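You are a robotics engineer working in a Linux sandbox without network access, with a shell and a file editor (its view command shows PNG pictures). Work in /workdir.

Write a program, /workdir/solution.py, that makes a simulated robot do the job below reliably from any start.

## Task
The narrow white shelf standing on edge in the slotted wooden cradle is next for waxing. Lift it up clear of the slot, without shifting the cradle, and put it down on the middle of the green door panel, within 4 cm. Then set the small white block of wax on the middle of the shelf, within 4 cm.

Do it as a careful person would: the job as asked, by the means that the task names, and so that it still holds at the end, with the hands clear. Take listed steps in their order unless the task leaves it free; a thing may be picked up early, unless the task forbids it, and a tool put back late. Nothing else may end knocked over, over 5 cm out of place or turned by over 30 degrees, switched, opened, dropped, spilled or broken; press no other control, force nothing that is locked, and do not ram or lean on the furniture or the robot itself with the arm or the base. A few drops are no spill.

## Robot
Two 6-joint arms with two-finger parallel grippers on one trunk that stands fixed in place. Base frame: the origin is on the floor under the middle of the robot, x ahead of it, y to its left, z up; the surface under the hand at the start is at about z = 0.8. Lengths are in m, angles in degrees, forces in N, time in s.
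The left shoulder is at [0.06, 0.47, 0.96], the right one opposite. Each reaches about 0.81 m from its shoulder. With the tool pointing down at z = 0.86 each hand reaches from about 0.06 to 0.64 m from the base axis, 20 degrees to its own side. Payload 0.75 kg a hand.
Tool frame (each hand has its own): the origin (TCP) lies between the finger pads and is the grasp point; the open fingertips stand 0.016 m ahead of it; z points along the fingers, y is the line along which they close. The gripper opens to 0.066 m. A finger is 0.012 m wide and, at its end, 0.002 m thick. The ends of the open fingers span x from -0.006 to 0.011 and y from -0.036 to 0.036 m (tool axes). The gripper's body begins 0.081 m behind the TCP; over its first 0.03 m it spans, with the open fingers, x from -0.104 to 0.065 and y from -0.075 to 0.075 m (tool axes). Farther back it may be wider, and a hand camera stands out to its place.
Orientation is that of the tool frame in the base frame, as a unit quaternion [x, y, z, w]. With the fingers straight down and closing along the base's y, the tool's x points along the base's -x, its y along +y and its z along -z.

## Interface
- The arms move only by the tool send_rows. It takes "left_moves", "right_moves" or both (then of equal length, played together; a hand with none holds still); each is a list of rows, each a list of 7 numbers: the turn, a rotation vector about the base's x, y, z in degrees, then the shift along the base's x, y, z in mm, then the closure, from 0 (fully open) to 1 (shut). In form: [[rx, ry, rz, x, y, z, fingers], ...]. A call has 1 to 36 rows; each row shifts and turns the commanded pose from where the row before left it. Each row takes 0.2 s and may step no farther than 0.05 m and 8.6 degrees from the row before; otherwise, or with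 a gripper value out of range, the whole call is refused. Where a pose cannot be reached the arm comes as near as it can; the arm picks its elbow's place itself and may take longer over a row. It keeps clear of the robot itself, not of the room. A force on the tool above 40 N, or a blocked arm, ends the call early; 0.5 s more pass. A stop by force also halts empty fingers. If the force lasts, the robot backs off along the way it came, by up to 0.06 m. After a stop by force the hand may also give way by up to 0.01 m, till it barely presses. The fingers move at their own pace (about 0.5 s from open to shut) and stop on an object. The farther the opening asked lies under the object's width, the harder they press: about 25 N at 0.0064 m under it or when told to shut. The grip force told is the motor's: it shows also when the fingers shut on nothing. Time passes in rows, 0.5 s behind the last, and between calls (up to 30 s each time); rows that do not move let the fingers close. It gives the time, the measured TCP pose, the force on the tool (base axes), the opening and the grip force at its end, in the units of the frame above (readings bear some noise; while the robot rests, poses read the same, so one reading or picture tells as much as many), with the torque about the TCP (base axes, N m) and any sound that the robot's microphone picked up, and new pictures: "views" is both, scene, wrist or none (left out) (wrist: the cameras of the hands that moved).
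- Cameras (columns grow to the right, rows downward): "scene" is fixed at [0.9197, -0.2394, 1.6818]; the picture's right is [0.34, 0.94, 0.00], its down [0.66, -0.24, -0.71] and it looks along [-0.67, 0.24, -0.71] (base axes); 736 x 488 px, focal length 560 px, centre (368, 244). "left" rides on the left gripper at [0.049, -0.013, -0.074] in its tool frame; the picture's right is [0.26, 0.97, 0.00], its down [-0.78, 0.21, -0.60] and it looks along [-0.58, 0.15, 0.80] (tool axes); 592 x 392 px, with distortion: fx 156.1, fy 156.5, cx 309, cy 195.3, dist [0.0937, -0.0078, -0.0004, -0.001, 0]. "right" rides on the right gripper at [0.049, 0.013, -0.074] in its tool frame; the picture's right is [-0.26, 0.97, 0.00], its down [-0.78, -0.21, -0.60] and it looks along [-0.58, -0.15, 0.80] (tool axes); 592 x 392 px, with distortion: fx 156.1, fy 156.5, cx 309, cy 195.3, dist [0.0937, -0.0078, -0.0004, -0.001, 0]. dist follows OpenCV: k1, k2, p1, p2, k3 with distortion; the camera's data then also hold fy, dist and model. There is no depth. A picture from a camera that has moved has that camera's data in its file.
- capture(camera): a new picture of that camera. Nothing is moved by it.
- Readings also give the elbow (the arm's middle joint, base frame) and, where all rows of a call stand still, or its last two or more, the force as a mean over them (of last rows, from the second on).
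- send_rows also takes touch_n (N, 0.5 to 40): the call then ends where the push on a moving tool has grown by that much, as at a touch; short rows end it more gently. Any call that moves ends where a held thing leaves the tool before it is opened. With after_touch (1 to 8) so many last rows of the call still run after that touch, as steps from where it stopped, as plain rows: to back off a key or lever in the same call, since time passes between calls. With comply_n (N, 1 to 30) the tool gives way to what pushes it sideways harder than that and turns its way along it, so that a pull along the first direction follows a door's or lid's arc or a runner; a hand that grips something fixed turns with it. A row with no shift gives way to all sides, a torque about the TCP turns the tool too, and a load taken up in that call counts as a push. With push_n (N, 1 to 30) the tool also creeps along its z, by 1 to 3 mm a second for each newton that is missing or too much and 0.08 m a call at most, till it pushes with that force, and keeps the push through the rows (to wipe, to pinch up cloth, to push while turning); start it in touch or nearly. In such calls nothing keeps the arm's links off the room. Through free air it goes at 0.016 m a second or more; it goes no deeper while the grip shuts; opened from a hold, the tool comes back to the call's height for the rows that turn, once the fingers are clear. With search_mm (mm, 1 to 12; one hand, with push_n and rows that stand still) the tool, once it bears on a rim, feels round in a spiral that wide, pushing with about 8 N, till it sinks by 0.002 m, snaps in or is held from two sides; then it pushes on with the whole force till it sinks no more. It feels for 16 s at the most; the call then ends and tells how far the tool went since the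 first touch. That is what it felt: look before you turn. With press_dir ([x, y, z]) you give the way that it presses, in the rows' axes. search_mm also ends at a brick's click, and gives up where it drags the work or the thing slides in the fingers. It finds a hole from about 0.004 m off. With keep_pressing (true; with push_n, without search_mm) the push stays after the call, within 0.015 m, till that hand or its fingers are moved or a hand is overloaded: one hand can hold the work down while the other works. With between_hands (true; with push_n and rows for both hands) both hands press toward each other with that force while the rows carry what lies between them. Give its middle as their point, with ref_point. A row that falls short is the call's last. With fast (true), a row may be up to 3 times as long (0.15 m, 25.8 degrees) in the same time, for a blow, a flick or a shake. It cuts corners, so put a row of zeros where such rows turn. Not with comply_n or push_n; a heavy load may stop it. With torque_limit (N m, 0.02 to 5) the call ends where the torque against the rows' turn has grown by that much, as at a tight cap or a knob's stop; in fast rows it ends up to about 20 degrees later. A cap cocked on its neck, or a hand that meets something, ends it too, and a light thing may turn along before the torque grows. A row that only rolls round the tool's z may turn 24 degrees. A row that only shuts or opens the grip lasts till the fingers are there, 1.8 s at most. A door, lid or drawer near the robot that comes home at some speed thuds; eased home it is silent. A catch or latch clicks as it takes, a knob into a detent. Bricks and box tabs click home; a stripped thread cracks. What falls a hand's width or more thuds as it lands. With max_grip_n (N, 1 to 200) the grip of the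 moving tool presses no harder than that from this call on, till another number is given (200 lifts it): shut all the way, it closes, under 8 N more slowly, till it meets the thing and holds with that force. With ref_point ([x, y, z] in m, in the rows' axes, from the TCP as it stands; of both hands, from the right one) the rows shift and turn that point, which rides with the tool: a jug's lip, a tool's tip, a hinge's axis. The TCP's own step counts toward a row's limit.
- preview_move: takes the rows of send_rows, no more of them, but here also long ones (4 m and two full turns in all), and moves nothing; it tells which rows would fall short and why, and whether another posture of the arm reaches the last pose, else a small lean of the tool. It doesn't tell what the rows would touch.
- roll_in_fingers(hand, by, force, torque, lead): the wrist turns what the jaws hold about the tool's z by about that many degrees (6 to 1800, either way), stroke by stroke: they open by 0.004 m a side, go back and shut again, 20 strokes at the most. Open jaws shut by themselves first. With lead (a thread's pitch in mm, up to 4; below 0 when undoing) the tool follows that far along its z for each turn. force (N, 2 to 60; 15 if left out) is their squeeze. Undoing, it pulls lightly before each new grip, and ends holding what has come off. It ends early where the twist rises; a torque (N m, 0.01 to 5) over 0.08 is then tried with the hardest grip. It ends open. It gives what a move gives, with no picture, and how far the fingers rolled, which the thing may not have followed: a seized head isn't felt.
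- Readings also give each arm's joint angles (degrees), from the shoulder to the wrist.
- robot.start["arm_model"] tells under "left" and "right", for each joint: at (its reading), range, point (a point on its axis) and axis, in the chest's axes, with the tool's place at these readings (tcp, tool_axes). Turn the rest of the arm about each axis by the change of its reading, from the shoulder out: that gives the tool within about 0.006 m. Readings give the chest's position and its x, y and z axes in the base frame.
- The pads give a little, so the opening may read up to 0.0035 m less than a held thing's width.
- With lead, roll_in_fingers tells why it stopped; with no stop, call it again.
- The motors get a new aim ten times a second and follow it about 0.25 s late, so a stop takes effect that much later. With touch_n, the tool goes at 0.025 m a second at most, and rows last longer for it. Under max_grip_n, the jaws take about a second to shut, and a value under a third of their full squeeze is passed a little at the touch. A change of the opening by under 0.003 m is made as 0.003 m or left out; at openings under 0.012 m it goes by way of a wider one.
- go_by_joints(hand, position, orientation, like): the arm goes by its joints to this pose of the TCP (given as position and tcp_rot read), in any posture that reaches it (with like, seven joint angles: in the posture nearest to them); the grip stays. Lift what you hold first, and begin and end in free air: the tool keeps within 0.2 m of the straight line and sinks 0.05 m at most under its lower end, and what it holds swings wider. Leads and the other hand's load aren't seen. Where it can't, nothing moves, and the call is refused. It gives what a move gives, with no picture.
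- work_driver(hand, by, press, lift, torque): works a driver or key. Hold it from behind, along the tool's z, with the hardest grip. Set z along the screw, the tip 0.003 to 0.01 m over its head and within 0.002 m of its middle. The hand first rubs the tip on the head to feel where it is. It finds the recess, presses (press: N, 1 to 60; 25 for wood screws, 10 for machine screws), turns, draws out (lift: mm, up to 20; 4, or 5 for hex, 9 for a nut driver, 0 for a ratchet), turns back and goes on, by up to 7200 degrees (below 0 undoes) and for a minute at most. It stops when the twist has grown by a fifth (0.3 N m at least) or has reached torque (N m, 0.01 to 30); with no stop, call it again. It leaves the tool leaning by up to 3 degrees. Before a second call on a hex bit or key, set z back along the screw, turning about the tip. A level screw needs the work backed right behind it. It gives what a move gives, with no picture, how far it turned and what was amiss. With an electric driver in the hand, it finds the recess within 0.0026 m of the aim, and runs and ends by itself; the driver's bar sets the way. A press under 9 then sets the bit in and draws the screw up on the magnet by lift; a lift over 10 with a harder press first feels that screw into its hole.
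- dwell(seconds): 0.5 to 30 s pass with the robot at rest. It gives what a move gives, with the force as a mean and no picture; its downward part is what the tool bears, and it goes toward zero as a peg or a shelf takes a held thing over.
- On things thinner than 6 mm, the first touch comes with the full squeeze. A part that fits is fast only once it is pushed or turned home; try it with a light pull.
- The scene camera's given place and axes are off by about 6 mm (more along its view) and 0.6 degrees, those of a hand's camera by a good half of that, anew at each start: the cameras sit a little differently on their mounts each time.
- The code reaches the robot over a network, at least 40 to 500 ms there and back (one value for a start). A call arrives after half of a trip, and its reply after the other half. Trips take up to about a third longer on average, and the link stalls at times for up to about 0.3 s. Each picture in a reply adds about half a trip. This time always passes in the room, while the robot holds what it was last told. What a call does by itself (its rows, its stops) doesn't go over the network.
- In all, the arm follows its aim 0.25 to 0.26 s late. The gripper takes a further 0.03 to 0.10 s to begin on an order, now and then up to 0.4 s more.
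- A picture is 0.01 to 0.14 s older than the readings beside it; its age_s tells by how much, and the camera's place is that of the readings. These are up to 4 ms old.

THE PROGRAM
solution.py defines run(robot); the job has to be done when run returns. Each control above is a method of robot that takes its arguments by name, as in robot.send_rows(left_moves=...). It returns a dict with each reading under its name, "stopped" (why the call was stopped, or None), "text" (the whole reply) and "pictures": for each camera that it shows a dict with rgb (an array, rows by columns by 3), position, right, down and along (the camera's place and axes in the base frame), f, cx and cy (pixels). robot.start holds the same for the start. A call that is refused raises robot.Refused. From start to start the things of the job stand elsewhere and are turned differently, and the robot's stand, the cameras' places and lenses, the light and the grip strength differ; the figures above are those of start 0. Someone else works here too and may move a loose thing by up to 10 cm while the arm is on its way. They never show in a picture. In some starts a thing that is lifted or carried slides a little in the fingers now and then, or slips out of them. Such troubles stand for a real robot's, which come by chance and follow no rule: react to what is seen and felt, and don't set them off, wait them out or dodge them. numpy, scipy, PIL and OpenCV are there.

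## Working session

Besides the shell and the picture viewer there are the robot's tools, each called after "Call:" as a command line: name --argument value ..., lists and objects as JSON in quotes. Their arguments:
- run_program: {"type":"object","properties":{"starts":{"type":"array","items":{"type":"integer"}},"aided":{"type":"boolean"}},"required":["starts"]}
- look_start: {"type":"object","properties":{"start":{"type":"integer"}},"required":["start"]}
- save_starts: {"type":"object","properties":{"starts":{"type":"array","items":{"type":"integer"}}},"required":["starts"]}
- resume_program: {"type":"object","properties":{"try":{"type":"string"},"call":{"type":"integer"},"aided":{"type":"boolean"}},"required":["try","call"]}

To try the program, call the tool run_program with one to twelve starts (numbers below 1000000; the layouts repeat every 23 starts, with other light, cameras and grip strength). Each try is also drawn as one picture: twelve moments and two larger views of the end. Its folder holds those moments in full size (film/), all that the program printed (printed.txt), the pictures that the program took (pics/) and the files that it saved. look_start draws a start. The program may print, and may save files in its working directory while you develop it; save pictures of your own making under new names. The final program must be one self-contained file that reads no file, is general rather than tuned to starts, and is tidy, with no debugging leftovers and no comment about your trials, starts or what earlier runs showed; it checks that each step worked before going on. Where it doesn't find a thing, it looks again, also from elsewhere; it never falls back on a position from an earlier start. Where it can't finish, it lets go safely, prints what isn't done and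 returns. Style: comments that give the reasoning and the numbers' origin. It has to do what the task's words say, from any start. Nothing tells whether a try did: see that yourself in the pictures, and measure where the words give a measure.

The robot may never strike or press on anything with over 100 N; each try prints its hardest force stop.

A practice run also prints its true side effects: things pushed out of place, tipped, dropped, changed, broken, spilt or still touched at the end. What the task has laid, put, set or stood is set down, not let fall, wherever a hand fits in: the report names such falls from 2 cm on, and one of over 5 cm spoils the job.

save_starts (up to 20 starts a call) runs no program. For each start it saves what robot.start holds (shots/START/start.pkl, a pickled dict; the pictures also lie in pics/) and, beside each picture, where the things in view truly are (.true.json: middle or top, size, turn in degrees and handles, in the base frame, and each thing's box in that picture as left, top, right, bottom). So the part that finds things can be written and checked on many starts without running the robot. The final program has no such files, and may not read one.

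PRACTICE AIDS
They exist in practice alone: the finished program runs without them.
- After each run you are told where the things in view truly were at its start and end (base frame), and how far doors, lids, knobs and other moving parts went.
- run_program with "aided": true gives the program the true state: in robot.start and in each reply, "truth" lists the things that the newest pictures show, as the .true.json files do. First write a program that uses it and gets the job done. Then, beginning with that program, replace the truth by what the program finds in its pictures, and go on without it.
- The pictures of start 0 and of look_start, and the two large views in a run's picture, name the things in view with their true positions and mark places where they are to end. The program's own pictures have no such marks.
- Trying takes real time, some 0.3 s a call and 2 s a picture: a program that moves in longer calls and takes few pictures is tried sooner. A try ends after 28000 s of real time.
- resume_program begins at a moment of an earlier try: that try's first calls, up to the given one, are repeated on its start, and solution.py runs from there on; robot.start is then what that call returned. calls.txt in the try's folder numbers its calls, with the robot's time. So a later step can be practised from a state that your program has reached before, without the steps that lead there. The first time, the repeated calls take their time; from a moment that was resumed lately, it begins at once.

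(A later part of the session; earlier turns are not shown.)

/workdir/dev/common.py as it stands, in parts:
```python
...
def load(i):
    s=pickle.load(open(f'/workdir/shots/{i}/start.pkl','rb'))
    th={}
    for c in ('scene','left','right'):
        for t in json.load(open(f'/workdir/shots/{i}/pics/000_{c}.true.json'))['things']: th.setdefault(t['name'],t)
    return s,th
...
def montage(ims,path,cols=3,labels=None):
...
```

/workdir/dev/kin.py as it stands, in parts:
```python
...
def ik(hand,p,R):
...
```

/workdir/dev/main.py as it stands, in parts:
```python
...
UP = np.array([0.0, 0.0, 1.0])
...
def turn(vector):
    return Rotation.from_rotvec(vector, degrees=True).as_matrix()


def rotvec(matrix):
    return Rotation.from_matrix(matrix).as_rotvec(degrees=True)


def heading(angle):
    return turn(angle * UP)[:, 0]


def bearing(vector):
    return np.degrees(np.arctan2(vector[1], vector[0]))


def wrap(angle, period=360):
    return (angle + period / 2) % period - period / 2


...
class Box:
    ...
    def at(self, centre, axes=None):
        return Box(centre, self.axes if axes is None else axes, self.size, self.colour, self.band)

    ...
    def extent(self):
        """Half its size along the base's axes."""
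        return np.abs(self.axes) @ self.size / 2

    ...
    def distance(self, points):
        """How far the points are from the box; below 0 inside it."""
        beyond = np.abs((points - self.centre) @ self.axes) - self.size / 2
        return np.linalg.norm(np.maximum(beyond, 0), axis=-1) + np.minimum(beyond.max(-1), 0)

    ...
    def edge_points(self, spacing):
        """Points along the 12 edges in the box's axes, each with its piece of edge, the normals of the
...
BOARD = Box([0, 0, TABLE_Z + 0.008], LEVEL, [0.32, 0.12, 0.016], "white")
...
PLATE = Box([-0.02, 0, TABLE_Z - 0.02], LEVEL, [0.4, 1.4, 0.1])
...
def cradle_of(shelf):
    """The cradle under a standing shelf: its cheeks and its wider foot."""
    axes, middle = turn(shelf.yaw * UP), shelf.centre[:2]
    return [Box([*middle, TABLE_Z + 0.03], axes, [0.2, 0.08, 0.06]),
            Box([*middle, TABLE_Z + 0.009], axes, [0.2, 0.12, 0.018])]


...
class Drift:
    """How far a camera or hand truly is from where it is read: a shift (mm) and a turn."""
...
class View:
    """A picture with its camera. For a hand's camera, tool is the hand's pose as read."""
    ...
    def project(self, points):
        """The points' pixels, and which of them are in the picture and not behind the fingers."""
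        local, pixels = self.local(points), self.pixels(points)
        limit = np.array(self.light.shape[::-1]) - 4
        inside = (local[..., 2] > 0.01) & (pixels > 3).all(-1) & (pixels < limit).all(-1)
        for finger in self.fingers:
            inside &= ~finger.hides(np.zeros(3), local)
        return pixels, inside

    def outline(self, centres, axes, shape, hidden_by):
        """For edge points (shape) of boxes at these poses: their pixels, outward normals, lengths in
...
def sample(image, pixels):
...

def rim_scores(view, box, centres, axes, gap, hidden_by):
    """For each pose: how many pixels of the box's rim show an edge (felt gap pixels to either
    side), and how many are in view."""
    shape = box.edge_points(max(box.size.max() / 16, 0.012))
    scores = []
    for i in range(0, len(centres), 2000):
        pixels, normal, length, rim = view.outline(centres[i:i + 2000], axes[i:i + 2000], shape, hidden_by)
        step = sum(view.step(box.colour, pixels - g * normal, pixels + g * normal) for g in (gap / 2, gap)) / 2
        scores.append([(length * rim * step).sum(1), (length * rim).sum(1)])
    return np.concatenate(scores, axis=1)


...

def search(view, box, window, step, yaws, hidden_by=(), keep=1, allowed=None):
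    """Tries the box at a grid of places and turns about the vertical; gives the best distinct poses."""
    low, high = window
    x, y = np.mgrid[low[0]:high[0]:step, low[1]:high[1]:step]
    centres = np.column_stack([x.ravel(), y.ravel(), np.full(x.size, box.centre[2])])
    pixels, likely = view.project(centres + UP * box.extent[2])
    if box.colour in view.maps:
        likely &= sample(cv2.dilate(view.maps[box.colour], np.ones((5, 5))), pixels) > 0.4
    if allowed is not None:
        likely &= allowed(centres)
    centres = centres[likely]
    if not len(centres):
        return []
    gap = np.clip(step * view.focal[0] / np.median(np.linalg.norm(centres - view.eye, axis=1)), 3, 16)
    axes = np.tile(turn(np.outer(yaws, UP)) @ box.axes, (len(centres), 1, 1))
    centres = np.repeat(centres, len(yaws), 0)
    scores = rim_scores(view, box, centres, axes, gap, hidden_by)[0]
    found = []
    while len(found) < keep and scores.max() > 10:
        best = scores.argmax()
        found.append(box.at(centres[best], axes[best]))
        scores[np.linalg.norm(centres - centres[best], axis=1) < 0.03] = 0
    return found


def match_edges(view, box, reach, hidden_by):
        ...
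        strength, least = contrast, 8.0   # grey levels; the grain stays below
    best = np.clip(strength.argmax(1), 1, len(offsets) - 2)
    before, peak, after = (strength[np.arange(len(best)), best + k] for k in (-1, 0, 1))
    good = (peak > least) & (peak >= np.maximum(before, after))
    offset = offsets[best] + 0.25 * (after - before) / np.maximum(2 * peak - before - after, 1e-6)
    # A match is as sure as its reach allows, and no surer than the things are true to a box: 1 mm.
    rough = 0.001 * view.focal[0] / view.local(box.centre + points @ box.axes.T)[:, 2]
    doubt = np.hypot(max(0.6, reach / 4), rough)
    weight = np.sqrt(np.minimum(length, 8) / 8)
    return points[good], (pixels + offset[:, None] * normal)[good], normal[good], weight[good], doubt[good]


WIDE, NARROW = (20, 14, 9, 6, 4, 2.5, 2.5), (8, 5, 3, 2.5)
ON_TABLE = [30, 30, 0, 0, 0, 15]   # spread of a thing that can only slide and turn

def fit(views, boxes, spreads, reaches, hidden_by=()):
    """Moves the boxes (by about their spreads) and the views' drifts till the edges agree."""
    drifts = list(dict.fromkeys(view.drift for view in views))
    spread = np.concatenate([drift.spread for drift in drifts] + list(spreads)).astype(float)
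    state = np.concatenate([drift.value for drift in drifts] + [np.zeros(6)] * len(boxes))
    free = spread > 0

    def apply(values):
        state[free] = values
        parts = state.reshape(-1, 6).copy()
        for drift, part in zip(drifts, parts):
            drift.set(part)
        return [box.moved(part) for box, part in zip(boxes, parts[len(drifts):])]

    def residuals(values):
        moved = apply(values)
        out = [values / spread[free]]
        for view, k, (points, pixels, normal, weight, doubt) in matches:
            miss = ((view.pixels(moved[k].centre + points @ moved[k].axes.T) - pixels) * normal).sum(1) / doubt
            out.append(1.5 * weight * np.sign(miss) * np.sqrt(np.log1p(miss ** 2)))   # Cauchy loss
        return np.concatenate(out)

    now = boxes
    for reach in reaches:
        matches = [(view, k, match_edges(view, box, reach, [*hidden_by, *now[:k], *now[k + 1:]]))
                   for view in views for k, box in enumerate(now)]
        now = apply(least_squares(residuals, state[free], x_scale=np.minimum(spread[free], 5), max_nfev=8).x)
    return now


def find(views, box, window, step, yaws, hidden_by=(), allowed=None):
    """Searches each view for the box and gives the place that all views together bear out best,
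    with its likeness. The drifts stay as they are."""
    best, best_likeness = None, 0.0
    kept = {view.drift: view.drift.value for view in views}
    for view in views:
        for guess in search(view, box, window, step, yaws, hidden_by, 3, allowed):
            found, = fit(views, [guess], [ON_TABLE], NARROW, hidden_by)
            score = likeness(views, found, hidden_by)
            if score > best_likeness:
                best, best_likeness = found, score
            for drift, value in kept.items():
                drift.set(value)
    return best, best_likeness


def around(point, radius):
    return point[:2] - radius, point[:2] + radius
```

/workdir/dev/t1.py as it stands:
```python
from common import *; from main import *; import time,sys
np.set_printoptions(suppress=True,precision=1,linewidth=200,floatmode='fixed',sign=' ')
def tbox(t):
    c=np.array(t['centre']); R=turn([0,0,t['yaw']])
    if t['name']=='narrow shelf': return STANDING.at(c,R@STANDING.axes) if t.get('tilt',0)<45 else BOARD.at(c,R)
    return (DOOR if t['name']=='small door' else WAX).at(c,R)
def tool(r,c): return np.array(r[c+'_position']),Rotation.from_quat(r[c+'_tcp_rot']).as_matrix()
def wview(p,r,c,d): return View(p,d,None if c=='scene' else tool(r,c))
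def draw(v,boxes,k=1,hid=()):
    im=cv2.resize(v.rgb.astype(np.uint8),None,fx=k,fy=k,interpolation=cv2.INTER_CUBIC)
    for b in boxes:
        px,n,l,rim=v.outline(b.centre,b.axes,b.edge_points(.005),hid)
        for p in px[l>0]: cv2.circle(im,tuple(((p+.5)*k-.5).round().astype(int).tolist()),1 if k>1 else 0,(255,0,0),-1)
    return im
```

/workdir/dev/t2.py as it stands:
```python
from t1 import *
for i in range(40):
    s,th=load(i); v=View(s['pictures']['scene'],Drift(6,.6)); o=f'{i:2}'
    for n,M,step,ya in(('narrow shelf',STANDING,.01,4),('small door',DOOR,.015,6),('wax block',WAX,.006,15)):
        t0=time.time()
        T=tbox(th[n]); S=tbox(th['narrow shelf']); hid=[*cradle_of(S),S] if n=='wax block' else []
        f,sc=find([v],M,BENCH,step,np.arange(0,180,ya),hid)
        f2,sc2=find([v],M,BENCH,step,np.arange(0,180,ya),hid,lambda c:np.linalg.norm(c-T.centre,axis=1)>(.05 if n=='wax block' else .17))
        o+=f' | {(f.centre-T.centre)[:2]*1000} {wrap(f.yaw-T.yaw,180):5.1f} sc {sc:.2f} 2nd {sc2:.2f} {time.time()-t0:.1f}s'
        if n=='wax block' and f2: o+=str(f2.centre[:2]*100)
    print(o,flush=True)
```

```bash
cd /workdir/dev; sed -i 's/limit = np.array(self.light.shape\[::-1\]) - 4/limit = np.array(self.rgb.shape[1::-1]) - 4/' main.py; python3 t2.py
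```

```text
 0 | [ 0.1 -2.9]  -0.3 sc 0.49 2nd 0.24 1.7s | [ 7.7 -2.5]  -0.3 sc 0.87 2nd 0.08 0.6s | [-14.0  10.0]   1.8 sc 0.67 2nd 0.29 1.3s[ 62.6  51.3]
 1 | [-26.9  -5.9]   0.1 sc 0.86 2nd 0.65 1.9s | [  2.6 -33.1]  -0.2 sc 0.82 2nd 0.29 0.7s | [ -2.5 -27.7]  -0.1 sc 0.47 2nd 0.34 0.9s[53.4 -4.6]
 2 | [ 8.1 -4.1]   0.1 sc 0.48 2nd 0.19 2.6s | [  1.5 -24.5]   0.6 sc 0.77 2nd 0.13 0.6s | [11.6 -8.6]   0.3 sc 0.59 2nd 0.27 1.5s[ 66.0  14.0]
 3 | [ 5.8 -5.1]  -0.1 sc 0.45 2nd 0.30 1.7s | [ 8.0 -3.8]  -0.1 sc 0.93 2nd 0.12 0.5s | [ 0.4  1.6]   1.2 sc 0.54 2nd 0.50 1.2s[ 46.5   7.7]
 4 | [  8.7  20.1]   1.0 sc 0.46 2nd 0.24 3.5s | [14.9 -6.7]   2.3 sc 0.84 2nd 0.23 0.7s | [ 43.7   8.4]   0.5 sc 0.57 2nd 0.43 2.1s[ 53.0  38.1]
 5 | [ 2.3  3.3]  -0.6 sc 0.54 2nd 0.18 2.5s | [ 1.8  4.7]  -0.6 sc 0.92 2nd 0.19 0.5s | [-3.9 12.0]   1.0 sc 0.63 2nd 0.34 1.5s[47.1 -0.1]
 6 | [-0.9  9.2]   0.0 sc 0.47 2nd 0.25 2.0s | [-0.3  6.5]   0.4 sc 0.71 2nd 0.20 0.6s | [  5.8 -15.2]  -2.1 sc 0.51 2nd 0.53 1.1s[ 53.9  31.3]
 7 | [-5.3 -3.2]  -0.0 sc 0.52 2nd 0.26 2.5s | [-1.3 -5.3]  -0.0 sc 0.84 2nd 0.10 0.6s | [-15.2  14.6]   0.1 sc 0.68 2nd 0.41 1.6s[ 47.3  11.2]
 8 | [ 9.6  4.0]  -0.4 sc 0.47 2nd 0.19 1.9s | [ 12.4   5.0]  -0.4 sc 0.79 2nd 0.07 0.6s | [-3.4 12.7]   2.1 sc 0.68 2nd 0.51 0.9s[ 49.4  43.3]
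 9 | [11.9 -8.4]   0.3 sc 0.48 2nd 0.21 1.7s | [15.7 -9.5]   0.6 sc 0.92 2nd 0.26 0.6s | [-6.0  2.9]  -0.1 sc 0.66 2nd 0.42 1.2s[ 47.0   9.4]
10 | [  1.7  10.3]  -0.4 sc 0.54 2nd 0.20 1.9s | [ 2.3  9.8]  -0.3 sc 0.86 2nd 0.25 0.6s | [-4.6 35.1]   2.6 sc 0.74 2nd 0.38 1.1s[ 65.6  43.1]
11 | [-3.2 -4.0]   0.2 sc 0.39 2nd 0.20 2.7s | [-13.0 -30.2]   1.0 sc 0.88 2nd 0.07 0.5s | [  9.4 -12.4]   0.6 sc 0.57 2nd 0.46 1.6s[ 57.3   4.2]
12 | [ 6.7  2.1]  -0.1 sc 0.53 2nd 0.25 2.3s | [ 2.6 -1.1]  -0.3 sc 0.92 2nd 0.00 0.4s | [-4.7 12.2]   1.3 sc 0.67 2nd 0.39 1.2s[ 26.8 -19.1]
13 | [-21.3  11.9]   0.9 sc 0.44 2nd 0.23 4.6s | [-19.7   8.0]   1.0 sc 0.85 2nd 0.33 0.6s | [-5.4 22.8]   1.4 sc 0.58 2nd 0.31 2.4s[ 58.6 -23.0]
14 | [-1.4 21.3]  -1.2 sc 0.62 2nd 0.28 2.0s | [-0.1 -6.9]  -0.2 sc 0.92 2nd 0.21 0.6s | [  3.1  12.1]   4.3 sc 0.68 2nd 0.35 1.1s[ 46.3  42.0]
15 | [ 2.8 -5.2]   0.2 sc 0.46 2nd 0.19 1.9s | [ 9.7 -3.5]   0.2 sc 0.82 2nd 0.09 0.6s | [-19.6  -3.4]   1.6 sc 0.65 2nd 0.58 1.0s[ 41.4   3.4]
16 | [ 10.9   2.5]   0.0 sc 0.71 2nd 0.42 2.1s | [ 10.7   3.4]   0.1 sc 0.94 2nd 0.13 0.4s | [-1.9 23.2]  -1.8 sc 0.68 2nd 0.33 1.2s[ 52.5  45.7]
17 | [ 50.0  23.7]  -0.2 sc 0.52 2nd 0.29 1.7s | [ 10.1   5.1]  -0.8 sc 0.86 2nd 0.27 0.6s | [  4.3  27.6]   0.1 sc 0.65 2nd 0.41 1.1s[ 24.3  51.6]
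18 | [-6.2  6.9]   0.1 sc 0.48 2nd 0.30 1.9s | [-2.8  7.8]   0.2 sc 0.89 2nd 0.09 0.6s | [  36.6  308.2] -19.5 sc 0.51 2nd 0.51 1.4s[ 40.9  49.2]
19 | [-1.4 11.1]  -0.7 sc 0.48 2nd 0.31 2.0s | [-0.4 11.6]  -0.6 sc 0.87 2nd 0.14 0.6s | [-15.2  26.0]  -0.9 sc 0.51 2nd 0.38 1.1s[ 42.3  36.6]
20 | [-2.0 -4.6]  -0.1 sc 0.52 2nd 0.27 2.2s | [ 5.8 -2.1]   0.1 sc 0.88 2nd 0.16 0.6s | [-2.2  7.2]   1.3 sc 0.61 2nd 0.30 1.4s[ 64.6  52.1]
21 | [-1.1 -2.5]  -0.4 sc 0.48 2nd 0.25 2.4s | [-7.7 -2.3]  -0.5 sc 0.88 2nd 0.07 0.5s | [12.2 -5.1]  -0.3 sc 0.67 2nd 0.59 1.6s[ 50.6  12.2]
22 | [ 6.1  4.0]  -0.1 sc 0.50 2nd 0.18 1.4s | [ 9.2  7.3]  -0.5 sc 0.92 2nd 0.03 0.5s | [-8.6 22.6]   1.1 sc 0.72 2nd 0.52 1.0s[ 46.2  32.9]
23 | [-17.8   5.4]  -0.2 sc 0.85 2nd 0.62 2.6s | [-5.1 -0.5]  -0.6 sc 0.52 2nd 0.08 0.4s | [-9.5 -8.7]   0.1 sc 0.50 2nd 0.41 1.1s[ 32.9   3.5]
24 | [-7.0 -1.5]   0.3 sc 0.70 2nd 0.45 2.7s | [-0.8  1.8]   0.3 sc 0.93 2nd 0.17 0.6s | [-3.7 11.3]   3.5 sc 0.65 2nd 0.36 1.4s[ 54.8  49.7]
25 | [ 6.6 -0.6]   0.1 sc 0.59 2nd 0.24 2.2s | [ 14.1   0.8]   0.2 sc 0.94 2nd 0.22 0.6s | [-4.1 22.6]   0.4 sc 0.65 2nd 0.40 1.3s[ 45.8  41.2]
26 | [ 5.8  1.2]   0.1 sc 0.46 2nd 0.12 3.1s | [ 20.6 -26.2]   0.3 sc 0.88 2nd 0.04 0.5s | [12.9 -5.5]   1.7 sc 0.61 2nd 0.60 1.8s[ 59.2  35.2]
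27 | [-7.3 -6.6]  -0.4 sc 0.46 2nd 0.24 2.3s | [-58.8   9.5]   0.5 sc 0.87 2nd 0.08 0.6s | [-29.3  -4.1]  -0.7 sc 0.55 2nd 0.53 1.0s[ 42.8   6.8]
28 | [-1.3  1.1]   0.1 sc 0.49 2nd 0.25 2.1s | [ 3.4 -1.5]   0.1 sc 0.95 2nd 0.16 0.6s | [-16.3   6.1]  -0.1 sc 0.66 2nd 0.51 1.3s[ 43.7   2.8]
29 | [-1.6 -0.4]   0.3 sc 0.90 2nd 0.49 1.7s | [17.1 -1.4]   0.7 sc 0.94 2nd 0.07 0.6s | [ 11.0   8.4]  -1.5 sc 0.77 2nd 0.36 1.0s[ 48.2  49.3]
30 | [ 3.6 -0.3]   0.4 sc 0.86 2nd 0.45 2.6s | [ 3.9  2.0]   0.3 sc 0.90 2nd 0.11 0.7s | [-8.0 27.3]   3.4 sc 0.70 2nd 0.45 1.4s[ 29.9  32.6]
31 | [-1.8  5.9]   0.0 sc 0.53 2nd 0.24 2.6s | [-41.3 -11.4]  -1.3 sc 0.83 2nd 0.06 0.6s | [-25.0  26.8]   0.2 sc 0.69 2nd 0.46 1.5s[ 46.5  21.8]
32 | [-4.6  0.4]  -0.6 sc 0.48 2nd 0.37 2.3s | [-30.7  -6.5]  -0.6 sc 0.89 2nd 0.05 0.5s | [-20.1  17.0]   0.2 sc 0.46 2nd 0.59 1.2s[ 42.9  12.1]
33 | [ 3.7  3.5]  -0.1 sc 0.54 2nd 0.26 2.0s | [-26.9 -10.7]  -1.1 sc 0.89 2nd 0.03 0.5s | [  0.2  18.2]   3.2 sc 0.71 2nd 0.36 1.3s[ 22.4  23.2]
34 | [-1.3  3.3]  -0.3 sc 0.51 2nd 0.24 2.2s | [ 1.7  4.1]  -0.3 sc 0.77 2nd 0.12 0.6s | [-0.7 18.3]   2.2 sc 0.66 2nd 0.27 1.4s[ 64.5  49.8]
35 | [ 1.3 -6.0]  -0.0 sc 0.54 2nd 0.24 3.4s | [ 3.0 -7.0]  -0.1 sc 0.89 2nd 0.07 0.6s | [-8.9 12.4]   1.9 sc 0.67 2nd 0.32 1.9s[ 24.5  11.4]
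36 | [-9.5  2.7]   0.2 sc 0.54 2nd 0.22 2.7s | [-3.0  2.4]   0.5 sc 0.88 2nd 0.07 0.6s | [-17.5  15.2]   0.2 sc 0.65 2nd 0.28 1.6s[ 57.8  25.1]
37 | [-2.5  0.9]   0.0 sc 0.53 2nd 0.26 2.4s | [ 1.5  1.5]   0.2 sc 0.92 2nd 0.38 0.6s | [-21.5  18.5]   0.5 sc 0.74 2nd 0.26 1.6s[ 61.0  13.5]
38 | [ 4.2  3.1]  -0.5 sc 0.50 2nd 0.26 1.5s | [ 3.8  4.5]  -0.5 sc 0.87 2nd 0.03 0.5s | [-12.8  18.0]  -0.2 sc 0.68 2nd 0.33 1.1s[ 22.3  29.8]
39 | [-0.2  1.2]  -0.1 sc 0.53 2nd 0.23 2.6s | [ 3.1  0.9]  -0.2 sc 0.86 2nd 0.06 0.6s | [-5.3 19.2]   1.6 sc 0.67 2nd 0.54 1.4s[ 47.6  55.2]
```

```bash
cd /workdir/dev; python3 - <<'E'
s=open('main.py').read()
a=s.index('def rim_scores'); b=s.index('def search')
s=s[:a]+'''def edge_scores(view, box, centres, axes, gap, hidden_by):
    """For each pose: how many pixels of the box's edges show (felt up to gap pixels to either side),
    and how many are in view. The shaded edges inside the rim tell a block from a spot of paint."""
    shape = box.edge_points(max(box.size.max() / 16, 0.012))
    scores = []
    for i in range(0, len(centres), 2000):
        pixels, normal, length, rim = view.outline(centres[i:i + 2000], axes[i:i + 2000], shape, hidden_by)
        step = sum(view.step(box.colour, pixels - g * normal, pixels + g * normal) for g in (gap / 2, gap)) / 2
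        inner, outer = pixels - gap / 2 * normal, pixels + gap / 2 * normal
        crease = view.step("shade", inner, outer)
        if box.colour in view.maps:
            crease *= sample(view.maps[box.colour], inner)
        scores.append([(length * np.where(rim, step, crease)).sum(1), length.sum(1)])
    return np.concatenate(scores, axis=1)


def likeness(views, box, hidden_by=()):
    """The share of the box's edges that the views show; a box that is mostly out of sight counts low."""
    shown, seen = sum(edge_scores(v, box, box.centre[None], box.axes[None], 4, hidden_by)[:, 0] for v in views)
    return shown / (seen + 30)


'''+s[b:]
s=s.replace("scores = rim_scores(","scores = edge_scores(")
s=s.replace("    weight = np.sqrt(np.minimum(length, 8) / 8)\n","    # Neighbours err alike, so 30 pixels of edge count as one measurement.\n    weight = np.sqrt(np.minimum(length / 30, 1))\n")
s=s.replace('''def fit(views, boxes, spreads, reaches, hidden_by=()):
    """Moves the boxes (by about their spreads) and the views' drifts till the edges agree."""
    drifts = list(dict.fromkeys(view.drift for view in views))''','''def fit(views, boxes, spreads, reaches, hidden_by=(), with_drifts=True):
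    """Moves the boxes (by about their spreads) and the views' drifts till the edges agree."""
    drifts = list(dict.fromkeys(view.drift for view in views)) if with_drifts else []''')
a=s.index('def find('); b=s.index('def around')
s=s[:a]+'''def find(views, box, window, step, yaws, hidden_by=(), allowed=None):
    """Searches each view for the box; gives the place that all views together bear out best, and its likeness."""
    best, best_likeness = None, 0.0
    for view in views:
        for guess in search(view, box, window, step, yaws, hidden_by, 4, allowed):
            found, = fit(views, [guess], [ON_TABLE], NARROW, hidden_by, with_drifts=False)
            score = likeness(views, found, hidden_by)
            if score > best_likeness:
                best, best_likeness = found, score
    return best, best_likeness


'''+s[b:]
open('main.py','w').write(s)
E
python3 t2.py
```

```text
 0 | [-4.3  0.1]  -0.3 sc 0.51 2nd 0.23 1.9s | [-7.4 -2.8]  -0.5 sc 0.93 2nd 0.09 0.6s | [-6.6 -0.6]   2.5 sc 0.74 2nd 0.38 1.3s[ 63.3  48.5]
 1 | [-3.6 -8.6]  -0.0 sc 0.82 2nd 0.55 2.0s | [ -4.7 -20.9]  -0.1 sc 0.73 2nd 0.29 0.6s | [ -3.7 -10.5]  -1.8 sc 0.62 2nd 0.35 0.9s[53.8 -5.2]
 2 | [ 1.7 -1.2]   0.2 sc 0.50 2nd 0.20 2.7s | [ 3.2 -9.9]   0.3 sc 0.66 2nd 0.13 0.6s | [ 1.0 -0.7]   0.8 sc 0.67 2nd 0.34 1.7s[ 65.5  41.0]
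 3 | [11.4 -4.1]  -0.1 sc 0.44 2nd 0.25 1.9s | [13.1 -4.6]  -0.1 sc 0.94 2nd 0.09 0.6s | [16.1 -6.6]   1.0 sc 0.63 2nd 0.57 1.2s[ 42.2   9.2]
 4 | [ 12.8  21.6]   0.6 sc 0.47 2nd 0.23 3.7s | [ 15.1  19.6]   0.9 sc 0.79 2nd 0.17 0.6s | [  9.2  18.7]  -0.3 sc 0.61 2nd 0.37 2.1s[ 52.9  38.2]
 5 | [ 10.3 -12.5]  -0.6 sc 0.53 2nd 0.26 2.6s | [ 7.6 -8.8]  -0.4 sc 0.80 2nd 0.16 0.5s | [ 12.2 -14.8]   1.8 sc 0.70 2nd 0.39 1.5s[ 47.0   0.0]
 6 | [-4.1 12.8]  -0.0 sc 0.48 2nd 0.26 2.2s | [-4.9 15.6]   0.3 sc 0.59 2nd 0.17 0.6s | [-5.9 15.8]  -5.3 sc 0.55 2nd 0.45 1.2s[ 49.4  37.3]
 7 | [ -1.0 -10.4]  -0.0 sc 0.56 2nd 0.24 2.7s | [-1.6 -7.2]  -0.2 sc 0.87 2nd 0.11 0.7s | [ -1.0 -10.9]  -0.1 sc 0.73 2nd 0.50 1.6s[ 47.1  11.6]
 8 | [ 12.5   9.3]  -0.2 sc 0.47 2nd 0.19 2.1s | [ 12.8  11.1]  -0.2 sc 0.79 2nd 0.06 0.6s | [ 13.8   9.9]   2.5 sc 0.74 2nd 0.43 0.9s[ 49.4  43.3]
 9 | [ 7.5 -7.4]   0.2 sc 0.50 2nd 0.20 1.8s | [ 7.3 -8.8]   0.6 sc 0.94 2nd 0.11 0.6s | [ 7.6 -9.2]  -0.1 sc 0.73 2nd 0.61 1.1s[ 44.8  42.3]
10 | [  1.1  20.4]  -0.3 sc 0.57 2nd 0.19 1.9s | [  0.1  19.8]  -0.2 sc 0.81 2nd 0.30 0.6s | [  0.5  17.9]   2.6 sc 0.78 2nd 0.43 1.1s[ 65.2  43.7]
11 | [-4.9 -4.6]   0.2 sc 0.42 2nd 0.19 2.8s | [-4.2 -5.6]   0.3 sc 0.83 2nd 0.04 0.5s | [-6.0 -5.5]   0.9 sc 0.65 2nd 0.51 1.7s[ 50.5   6.9]
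12 | [ 6.2 -3.1]   0.0 sc 0.55 2nd 0.27 2.3s | [ 6.3 -1.1]  -0.4 sc 0.89 2nd 0.01 0.4s | [ 7.2 -2.7]   1.0 sc 0.74 2nd 0.38 1.2s[ 26.3 -18.9]
13 | [-17.5  19.0]   1.1 sc 0.46 2nd 0.29 4.5s | [-16.0  13.4]   0.8 sc 0.84 2nd 0.07 0.5s | [-17.9  14.7]   1.0 sc 0.67 2nd 0.36 2.1s[ 53.0 -38.9]
14 | [ 5.7  2.9]  -1.3 sc 0.62 2nd 0.31 1.9s | [-0.1  4.9]  -0.2 sc 0.66 2nd 0.14 0.6s | [ 0.7  6.9]   4.3 sc 0.75 2nd 0.40 1.1s[ 64.0  24.5]
15 | [-6.9 -1.7]   0.1 sc 0.43 2nd 0.18 1.9s | [-7.7 -9.6]  -0.5 sc 0.86 2nd 0.12 0.6s | [-8.7 -6.0]   1.9 sc 0.72 2nd 0.57 0.9s[ 44.9   4.0]
16 | [  4.7  11.5]  -0.0 sc 0.71 2nd 0.38 2.1s | [  4.1  10.2]   0.1 sc 0.93 2nd 0.06 0.4s | [  5.0  12.3]  -2.0 sc 0.75 2nd 0.45 1.1s[ 51.3  56.2]
17 | [ 14.8  11.6]  -0.8 sc 0.55 2nd 0.27 1.7s | [ 11.4  11.7]  -0.6 sc 0.89 2nd 0.26 0.5s | [ 15.1  11.0]   0.6 sc 0.69 2nd 0.46 1.1s[ 47.8   8.5]
18 | [-0.4  8.9]   0.3 sc 0.44 2nd 0.29 1.9s | [  4.0  10.1]   0.5 sc 0.87 2nd 0.06 0.5s | [  34.0  312.6] -19.6 sc 0.62 2nd 0.62 1.3s[ 40.6  49.7]
19 | [  2.7  13.4]  -0.5 sc 0.47 2nd 0.27 1.8s | [  1.5  15.9]  -0.4 sc 0.89 2nd 0.14 0.6s | [  4.5  13.8]  -1.9 sc 0.62 2nd 0.53 1.0s[ 43.0  36.6]
20 | [  8.9 -11.1]  -0.1 sc 0.49 2nd 0.28 2.0s | [ 9.9 -9.3]  -0.2 sc 0.90 2nd 0.14 0.5s | [ 11.4 -13.9]  -0.2 sc 0.67 2nd 0.52 1.2s[ 44.1  39.9]
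21 | [-3.2 -3.4]  -0.3 sc 0.49 2nd 0.24 2.3s | [-5.1 -1.8]  -0.6 sc 0.88 2nd 0.06 0.5s | [-4.5 -2.3]   0.2 sc 0.73 2nd 0.59 1.4s[ 50.6  12.1]
22 | [  2.0  10.4]  -0.1 sc 0.48 2nd 0.19 1.3s | [  0.5  11.0]  -0.5 sc 0.94 2nd 0.05 0.4s | [  0.5  10.6]   1.4 sc 0.78 2nd 0.57 0.9s[ 45.8  33.7]
23 | [-3.9 10.1]  -0.4 sc 0.83 2nd 0.69 2.4s | [-6.3 20.3]  -0.2 sc 0.48 2nd 0.07 0.4s | [-2.3 12.0]   0.1 sc 0.59 2nd 0.36 1.1s[ 32.7   7.1]
24 | [-4.8  1.7]   0.3 sc 0.72 2nd 0.34 2.6s | [-4.2  0.9]   0.2 sc 0.94 2nd 0.17 0.5s | [-5.4  0.1]   3.5 sc 0.73 2nd 0.50 1.3s[ 54.1  40.6]
25 | [ 7.0  3.5]   0.1 sc 0.57 2nd 0.24 2.1s | [ 6.3  2.4]   0.1 sc 0.96 2nd 0.22 0.5s | [ 7.3  2.0]  -0.4 sc 0.71 2nd 0.50 1.2s[ 45.7  41.3]
26 | [ 7.2  3.2]  -0.1 sc 0.47 2nd 0.11 2.8s | [ 6.7  3.4]   0.1 sc 0.68 2nd 0.03 0.5s | [ 5.4  2.9]   2.0 sc 0.68 2nd 0.64 1.7s[ 59.2  35.1]
27 | [-6.1 -9.4]  -0.5 sc 0.45 2nd 0.25 2.1s | [-9.4 -7.8]  -0.6 sc 0.80 2nd 0.12 0.5s | [-5.9 -9.1]  -1.0 sc 0.64 2nd 0.49 0.8s[ 42.9   6.7]
28 | [ 3.9 -6.6]   0.1 sc 0.48 2nd 0.25 1.8s | [ 5.3 -5.5]   0.2 sc 0.93 2nd 0.17 0.5s | [ 5.8 -8.8]  -0.4 sc 0.72 2nd 0.60 1.2s[ 44.3   1.2]
29 | [ 13.4 -10.0]   0.4 sc 0.86 2nd 0.45 1.5s | [ 18.8 -11.3]   0.6 sc 0.87 2nd 0.06 0.5s | [ 16.7 -10.8]  -1.9 sc 0.82 2nd 0.33 0.8s[ 48.1  49.3]
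30 | [-7.3 14.4]   0.2 sc 0.85 2nd 0.47 2.2s | [-7.6 12.5]   0.4 sc 0.90 2nd 0.12 0.5s | [-7.8 13.6]   3.4 sc 0.76 2nd 0.38 1.2s[ 30.1  33.6]
31 | [-5.9 10.2]   0.1 sc 0.56 2nd 0.23 2.3s | [-6.2  9.5]  -0.2 sc 0.75 2nd 0.06 0.5s | [-7.2  8.8]   0.8 sc 0.72 2nd 0.26 1.3s[ 24.9  25.6]
32 | [ 4.4 -3.3]  -0.5 sc 0.50 2nd 0.34 2.0s | [29.0 -1.0]  -0.4 sc 0.62 2nd 0.04 0.4s | [ 69.2 -91.4] -53.0 sc 0.75 2nd 0.75 1.0s[ 42.8  12.4]
33 | [ 7.7  0.7]  -0.0 sc 0.58 2nd 0.23 1.8s | [ 8.1  1.6]  -0.0 sc 0.86 2nd 0.02 0.4s | [ 8.2 -1.9]   4.1 sc 0.76 2nd 0.38 1.1s[ 65.7  49.8]
34 | [ 6.6  2.8]  -0.1 sc 0.55 2nd 0.22 1.9s | [ 8.0  3.1]  -0.2 sc 0.79 2nd 0.11 0.5s | [ 8.4 -0.9]   2.8 sc 0.71 2nd 0.40 1.2s[ 66.2  37.7]
35 | [  4.4 -10.2]  -0.0 sc 0.57 2nd 0.24 3.1s | [ 4.2 -9.3]  -0.1 sc 0.91 2nd 0.08 0.5s | [  5.6 -12.7]   2.6 sc 0.72 2nd 0.59 1.7s[ 44.5  49.9]
36 | [-6.4 -2.5]   0.4 sc 0.54 2nd 0.25 2.4s | [-3.6  0.6]   0.4 sc 0.90 2nd 0.06 0.5s | [-3.7 -3.8]   0.3 sc 0.68 2nd 0.39 1.4s[ 56.4  24.4]
37 | [-6.0  2.7]   0.0 sc 0.57 2nd 0.27 2.2s | [-6.6  2.7]  -0.3 sc 0.90 2nd 0.09 0.5s | [-5.7  1.9]  -2.3 sc 0.73 2nd 0.52 1.4s[ 36.0   8.0]
38 | [ 7.4 -1.2]  -0.5 sc 0.53 2nd 0.24 1.4s | [ 4.7  2.0]  -0.6 sc 0.89 2nd 0.01 0.5s | [ 7.8 -0.5]  -2.2 sc 0.73 2nd 0.51 1.0s[ 65.8  37.3]
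39 | [ 2.3  3.6]  -0.1 sc 0.50 2nd 0.21 2.2s | [ 2.4  3.0]  -0.1 sc 0.91 2nd 0.05 0.4s | [ 3.3  1.5]   1.7 sc 0.71 2nd 0.64 1.3s[ 47.9  53.2]
```

```bash
cd /workdir/dev; cat > t3.py <<'E'
from t1 import *
ims=[]
for i,xy in ((18,(.406,.497)),(32,(.428,.124)),(39,(.479,.532)),(26,(.592,.351)),(9,(.448,.423)),(28,(.443,.012))):
    s,th=load(i); v=View(s['pictures']['scene'],Drift(6,.6))
    for P in (np.r_[xy,.8125],np.array(th['wax block']['centre'])):
        u,w=v.pixels(P).astype(int); im=np.pad(s['pictures']['scene']['rgb'],((50,50),(50,50),(0,0)))[w:w+100,u:u+100]
        ims.append(cv2.resize(im,None,fx=2.5,fy=2.5,interpolation=cv2.INTER_CUBIC))
montage(ims,'/tmp/a.png',6)
E
python3 t3.py
```

```text
(no output)
```

View /tmp/a.png

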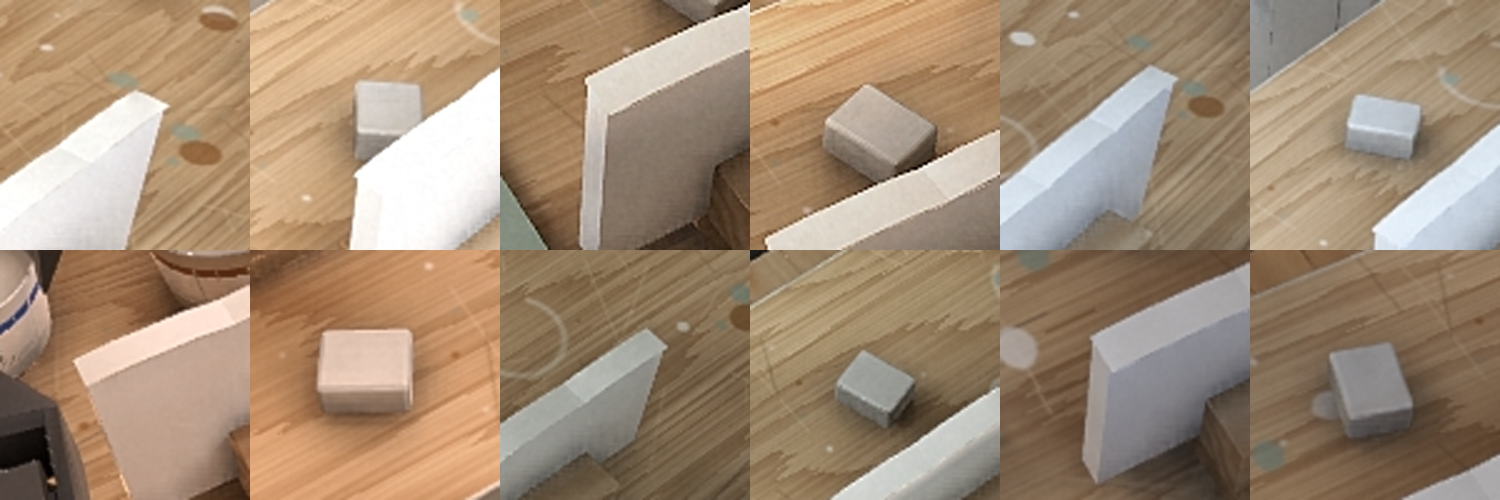

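```bash
cd /workdir/dev && cat >> main.py <<'E'


# ---------------------------------------------------------------- the arms

SHOULDER = {"left": np.array([0.06, 0.47, 0.96]), "right": np.array([0.06, -0.47, 0.96])}
# From the arm model: the links, and the wrist's distance behind the TCP. The arm is straight at
# 0.606 m from shoulder to wrist; REACH leaves room for corrections.
UPPER_ARM, FOREARM, HAND, REACH = 0.306, 0.3, 0.2, 0.58
OPENING = 0.066
# Points on the outside of the open gripper (tool axes): fingers, body and wrist.
HULL = np.array([[x, side * y, z] for side in (-1, 1) for xs, y, z in [
    ((-0.006, 0.011), 0.036, 0.016), ((-0.01, 0.012), 0.046, -0.008), ((-0.015, 0.014), 0.056, -0.032),
    ((-0.02, 0.016), 0.066, -0.056), ((-0.03, 0.02), 0.075, -0.081), ((-0.104, 0.065), 0.04, -0.081),
    ((-0.104, 0.065), 0.075, -0.111), ((-0.05, 0.05), 0.05, -0.2)] for x in xs])


class Unfinished(Exception):
    """The job can't go on."""


def posture_cost(name, position, axes):
    """0 for an easy pose; 1 for each centimetre out of reach or for a wrist 10 degrees too straight."""
    arm = position - HAND * axes[:, 2] - SHOULDER[name]
    span = np.linalg.norm(arm)
    # The elbow is up, so the forearm dips below the line from shoulder to wrist. With the tool in
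    # line with it, the wrist's two rolls have to spin for the smallest turn.
    dip = np.arccos(min(1.0, (FOREARM ** 2 + span ** 2 - UPPER_ARM ** 2) / (2 * FOREARM * span)))
    level = np.cross(UP, arm) / np.linalg.norm(arm[:2])
    forearm = turn(np.degrees(dip) * level) @ arm / span
    bend = np.degrees(np.arccos(np.clip(forearm @ axes[:, 2], -1, 1)))
    return max(0.0, span - REACH) / 0.01 + max(0.0, 20 - bend) / 10


def clearance(position, axes, obstacles):
    return min(box.distance(position + HULL @ axes.T).min() for box in obstacles)


def pointing(direction, tilt):
    """Tool axes with the fingers tilted from straight down toward a compass direction, closing
    across it, and the camera behind them."""
    return turn(direction * UP) @ turn([0, 180 - tilt, 0])


class Hand:
    """One arm. Poses are true ones, as far as its drift is known."""

    def __init__(self, robot, name):
        self.robot, self.name = robot, name
        self.closure = 0.0
        self.forget_drift()
        self.read(robot.start)

    def forget_drift(self):
        """The drift holds only near the posture where it was seen."""
        self.drift = Drift(4, 3.5)

    def read(self, reply):
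        self.told = np.array(reply[self.name + "_position"]), Rotation.from_quat(reply[self.name + "_tcp_rot"]).as_matrix()
        self.width = reply[self.name + "_width"]
        self.stopped = reply["stopped"]

    @property
    def pose(self):
        return self.told[0] + self.drift.shift, self.drift.twist @ self.told[1]

    def send(self, rows, **options):
        for first in range(0, len(rows), 36):
            part = [[float(value) for value in row] for row in rows[first:first + 36]]
            self.read(self.robot.send_rows(**{self.name + "_moves": part}, **options))
            if self.stopped:
                break

    def miss(self, position, axes):
        """The shift and the turn from the hand as read to this true pose."""
        return position - self.drift.shift - self.told[0], rotvec(self.drift.twist.T @ axes @ self.told[1].T)

    def move(self, position, axes, pace=0.03, within=0.01, tries=3):
        """Goes straight to the pose at pace m a row (a degree counts as 5 mm). The soft joints leave
        the hand short, so what is missing is sent again. Tells whether it got within that distance."""
        for _ in range(tries):
            shift, twist = self.miss(position, axes)
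            count = int(max(np.linalg.norm(shift), 0.005 * np.linalg.norm(twist)) / pace) + 1
            self.send([[*twist / count, *shift * 1000 / count, self.closure]] * count)
            shift, twist = self.miss(position, axes)
            if max(np.linalg.norm(shift), 0.002 * np.linalg.norm(twist)) < within:
                return True
            if self.stopped:
                break
        return False

    def travel(self, position, axes, pace=0.03):
        """A long move through free air."""
        self.forget_drift()
        if not (self.move(position, axes, pace, 0.015) or self.move(position, axes, pace, 0.03)):
            raise Unfinished(f"the {self.name} arm did not get to its place ({self.stopped or 'out of reach'})")

    def grip(self, width, rows=1):
        """Takes the fingers to this width (0: shut with full force), the more slowly the more rows."""
        start = 1 - self.width / OPENING if width > 0 else 1.0
        self.closure = 1 - width / OPENING
        steps = np.linspace(np.clip(start, 0, 1), self.closure, rows + 1)[1:]
        self.send([[0] * 6 + [closure] for closure in steps])

    def holds(self, width):
        """The pads give, so the opening reads up to 3.5 mm under the thing's width."""
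        return self.closure == 1 and width - 0.006 < self.width < width + 0.004

    def look(self):
        return View(self.robot.capture(camera=self.name)["pictures"][self.name], self.drift, self.told)


# ---------------------------------------------------------------- plans

# The shelf is taken by its faces at the middle of its upper edge, DEPTH down. The hand leans
# LEAN along the shelf, which brings the wrist nearer to the shoulder when the shelf is laid.
DEPTH, LEAN = 0.025, 25
SHELF_GRIP = np.array([0, BOARD.size[1] / 2 - DEPTH, 0]), turn([0, 0, -LEAN]) @ turn([90, 0, 0])
# The shelf's foot is set on the door with the shelf SLOPE from level: as flat as the gripper's
# body allows. The lower finger then lets its raised edge down.
SLOPE = 35


def carried(box, grip):
    """The pose of a hand that has the box in this grip (its pose in the box's axes)."""
    return box.centre + box.axes @ grip[0], box.axes @ grip[1]


def held(box, grip, pose):
    """The box in this grip of a hand at this pose."""
    axes = pose[1] @ grip[1].T
    return box.at(pose[0] - axes @ grip[0], axes)


def grip_of(box, pose):
    return box.axes.T @ (pose[0] - box.centre), box.axes.T @ pose[1]


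class Laying:
    """One way to lay the shelf on the door. Its foot points along ahead; side is +1 or -1 as the
    hand leans to the left or the right of that."""

    def __init__(self, door, direction, side):
        self.direction, self.side = direction, side
        self.ahead = heading(direction)
        along = heading(direction + 90 * side)
        # Where it ends: on the middle, unless a corner would then come near the plate.
        self.flat = BOARD.at(door.centre + UP * (door.size[2] + BOARD.size[2]) / 2, turn((direction + 90) * UP))
        self.offset = np.clip(PLATE.centre[0] + PLATE.extent[0] + 0.02 - self.flat.centre[0] + self.flat.extent[0], 0, 0.015)
        self.flat.centre[0] += self.offset
        # Where it is let go: turned up about the far lower edge.
        foot = self.flat.centre + self.ahead * BOARD.size[1] / 2 - UP * BOARD.size[2] / 2
        raise_it = turn(SLOPE * np.cross(UP, self.ahead))
        axes = np.column_stack([along, -self.ahead, np.cross(along, -self.ahead)])
        self.sloped = BOARD.at(foot + raise_it @ (self.flat.centre - foot), raise_it @ axes)

    def way_out(self, position):
        """From where the fingers open: down till the lower one is just over the door, then back."""
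        low = position - 0.015 * UP
        return low, low - 0.05 * self.ahead + 0.004 * UP

    def cost(self, door, obstacles):
        position, axes = carried(self.sloped, SHELF_GRIP)
        stations = [position + 0.05 * UP, position, *self.way_out(position)]
        room = min(clearance(station, axes, obstacles) for station in stations)
        on_plate = max(0.0, PLATE.centre[0] + PLATE.extent[0] + 0.015 - self.flat.centre[0] + self.flat.extent[0])
        return (max(posture_cost("left", station, axes) for station in stations) + max(0.0, 0.015 - room) / 0.01
                + on_plate / 0.005 + self.offset / 0.03 + abs(wrap(self.flat.yaw - door.yaw, 180)) / 30)


def plan_laying(door, obstacles):
    """The shelf goes in line with the door, or as nearly as the left arm can. Its foot points away
    from the shoulder, and the hand turns by less than a half turn from where it takes the shelf."""
    away = bearing(door.centre - SHOULDER["left"])
    directions = door.yaw + 90 + np.arange(0, 360, 5)
    ways = [Laying(door, direction, side) for direction in directions if abs(wrap(direction - away)) < 80
            for side in (1, -1) if abs(wrap(direction + 90 * side - 90)) < 115]
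    return min(ways, key=lambda way: way.cost(door, obstacles))


# The wax is gripped 21 mm over its foot, so that the fingertips stay 5 mm over what it lies on.
WAX_GRIP_HEIGHT = 0.021


def plan_wax(wax, goal, obstacles):
    """The hand, the direction and tilt of its fingers, and whether it reaches the goal too.
    The same tilt serves to take and to set down, so that the wax stays level."""
    position = wax.centre + UP * (WAX_GRIP_HEIGHT - wax.size[2] / 2)
    plans = []
    for name, quarter, tilt in itertools.product(SHOULDER, range(4), range(0, 45, 5)):
        direction = wax.yaw + 90 * quarter
        swivel = abs(wrap(direction - bearing(position - SHOULDER[name])))
        if swivel > 120:
            continue
        axes = pointing(direction, tilt)
        taking = max(posture_cost(name, position + lift * UP, axes) for lift in (0, 0.06))
        setting = posture_cost(name, goal + 0.06 * UP, pointing(bearing(goal - SHOULDER[name]), tilt))
        reaches = setting < 0.5
        cramped = max(0.0, 0.015 - clearance(position, axes, obstacles)) / 0.003
        # Across its narrow side the fingers have 13 mm to spare, across the wide one 8 mm.
        cost = 2 * taking + cramped + (setting if reaches else 3) + tilt / 40 + 0.5 * (quarter % 2) + swivel / 200
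        plans.append((cost, name, direction, tilt, reaches))
    return min(plans)[1:]
E
cat > t4.py <<'E'
from t1 import *
import kin
print(SHELF_GRIP[1].round(2), kin.grip(np.zeros(3),np.array([1,0,0.]),np.array([0,1,0.]),25)[1].round(2),sep='\n')
for i in range(23):
    s,th=load(i); S,D,W=(tbox(th[n]) for n in('narrow shelf','small door','wax block'))
    obs=[PLATE,*cradle_of(S)]
    t0=time.time(); L=plan_laying(D,obs); p,R=carried(L.sloped,SHELF_GRIP)
    q,d=kin.ik('left',p+[0,0,.05],R)
    room=[min(clearance(x,R,[o]) for x in (p,*L.way_out(p)))*1000 for o in obs]
    goal=L.flat.centre+UP*(.008+WAX_GRIP_HEIGHT)
    n,g,t,re=plan_wax(W,goal,obs+[D,L.flat])
    print(i,'dir %.0f side %d off %.0f cost %.1f'%(wrap(L.direction),L.side,L.offset*1000,L.cost(D,obs)),'d %.3f'%d,None if q is None else q.astype(int),np.array(room),'minx %.3f'%(L.flat.centre[0]-L.flat.extent[0]),'| wax',n,'%.0f'%wrap(g),'wide' if abs(wrap(g-W.yaw,180))>45 else '',t,re,'%.0f'%(1000*clearance(W.centre+UP*.0085,pointing(g,t),obs+[D,L.flat])),'%.1fs'%(time.time()-t0))
E
python3 t4.py
```

```text
[[ 0.9  0.0 -0.4]
 [-0.4  0.0 -0.9]
 [ 0.0  1.0  0.0]]
[[ 0.9 -0.0 -0.4]
 [-0.4  0.0 -0.9]
 [ 0.0  1.0 -0.0]]
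0 dir -5 side 1 off 0 cost 0.2 d 0.437 [-72  26  99  86  32 -34] [  16.0  202.1  208.7] minx 0.271 | wax left 39  10 True 52 0.0s
1 dir -5 side 1 off 0 cost 0.2 d 0.576 [-71  54  47  54  39   6] [  46.2  202.1  208.7] minx 0.321 | wax right 86  15 True 50 0.0s
2 dir -15 side 1 off 0 cost 0.5 d 0.578 [-75  55  46  49  35  14] [  24.0  191.5  190.3] minx 0.246 | wax right 52  25 True 18 0.0s
3 dir -95 side 1 off 15 cost 0.7 d 0.549 [-43  46  61 -62  74 175] [ 149.4   12.7   28.0] minx 0.197 | wax left -121  15 True 45 0.0s
4 dir -5 side 1 off 0 cost 0.2 d 0.523 [-76  41  72  68  37 -14] [  14.7  202.1  208.7] minx 0.269 | wax left 33  30 True 44 0.0s
5 dir -20 side 1 off 0 cost 0.8 d 0.581 [-74  55  44  42  31  23] [  24.0  187.4  181.4] minx 0.234 | wax right 75 wide 15 True 42 0.0s
6 dir 5 side 1 off 0 cost 0.8 d 0.533 [-80  43  68  66  51 -19] [   7.2  249.6  251.4] minx 0.242 | wax left 32 wide 25 True 20 0.0s
7 dir -5 side 1 off 0 cost 0.2 d 0.509 [-75  38  77  71  36 -17] [  16.0  202.1  208.7] minx 0.271 | wax right 92  30 True 25 0.0s
8 dir 0 side 1 off 0 cost 0.0 d 0.527 [-71  42  70  67  37 -13] [  45.1  208.5  214.1] minx 0.335 | wax right 87 wide 30 True 21 0.0s
9 dir -101 side 1 off 15 cost 1.0 d 0.557 [-40  48  58 -60  82 178] [ 167.2   13.5   27.4] minx 0.198 | wax left 19  10 True 40 0.0s
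10 dir -5 side 1 off 0 cost 0.2 d 0.484 [-74  34  85  76  34 -23] [  16.0  202.1  208.7] minx 0.271 | wax left 20  20 True 19 0.0s
11 dir -5 side 1 off 0 cost 0.2 d 0.513 [-75  39  75  70  36 -16] [  16.0  202.1  208.7] minx 0.271 | wax left 27  30 True 43 0.0s
12 dir -95 side -1 off 0 cost 0.6 d 0.454 [-49  29  94 -92  14  28] [ 149.2   16.6   28.9] minx 0.259 | wax left -97  20 True 21 0.0s
13 dir -20 side 1 off 15 cost 1.8 d 0.584 [-77  56  42  45  34  19] [  11.9  180.7  172.5] minx 0.199 | wax right 76 wide 0 True 34 0.0s
14 dir -25 side 1 off 15 cost 1.3 d 0.579 [-75  55  45  39  28  27] [  17.3  172.1  161.7] minx 0.198 | wax right 69  5 True 40 0.0s
15 dir -5 side 1 off 0 cost 0.2 d 0.555 [-76  48  58  61  40  -5] [  16.0  202.1  208.7] minx 0.271 | wax left -9  40 True 35 0.0s
16 dir 0 side 1 off 0 cost 0.0 d 0.494 [-69  36  82  74  35 -20] [  45.1  208.5  214.1] minx 0.335 | wax left 28  25 True 55 0.0s
17 dir -5 side 1 off 0 cost 0.2 d 0.544 [-76  45  64  63  39  -8] [  16.0  202.1  208.7] minx 0.271 | wax right 96  20 True 44 0.0s
18 dir -5 side 1 off 0 cost 0.2 d 0.562 [-76  50  55  59  41  -3] [  16.0  202.1  208.7] minx 0.271 | wax left 41 wide 40 True 13 0.0s
19 dir -25 side 1 off 0 cost 0.9 d 0.577 [-72  54  47  36  26  31] [  25.2  181.9  173.2] minx 0.223 | wax right 71  20 True 25 0.0s
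20 dir -2 side 1 off 0 cost 0.3 d 0.525 [-78  41  71  68  42 -16] [  11.9  176.2  181.1] minx 0.260 | wax left 59 wide 30 True 32 0.0s
21 dir 2 side 1 off 0 cost 1.1 d 0.416 [-80  23 105  82  43 -39] [   3.9  206.2  207.0] minx 0.231 | wax left -72 wide 0 True 19 0.0s
22 dir -4 side 1 off 0 cost 0.5 d 0.551 [-79  47  60  62  43  -8] [  11.9  190.6  195.3] minx 0.253 | wax right 46  10 True 29 0.0s
```

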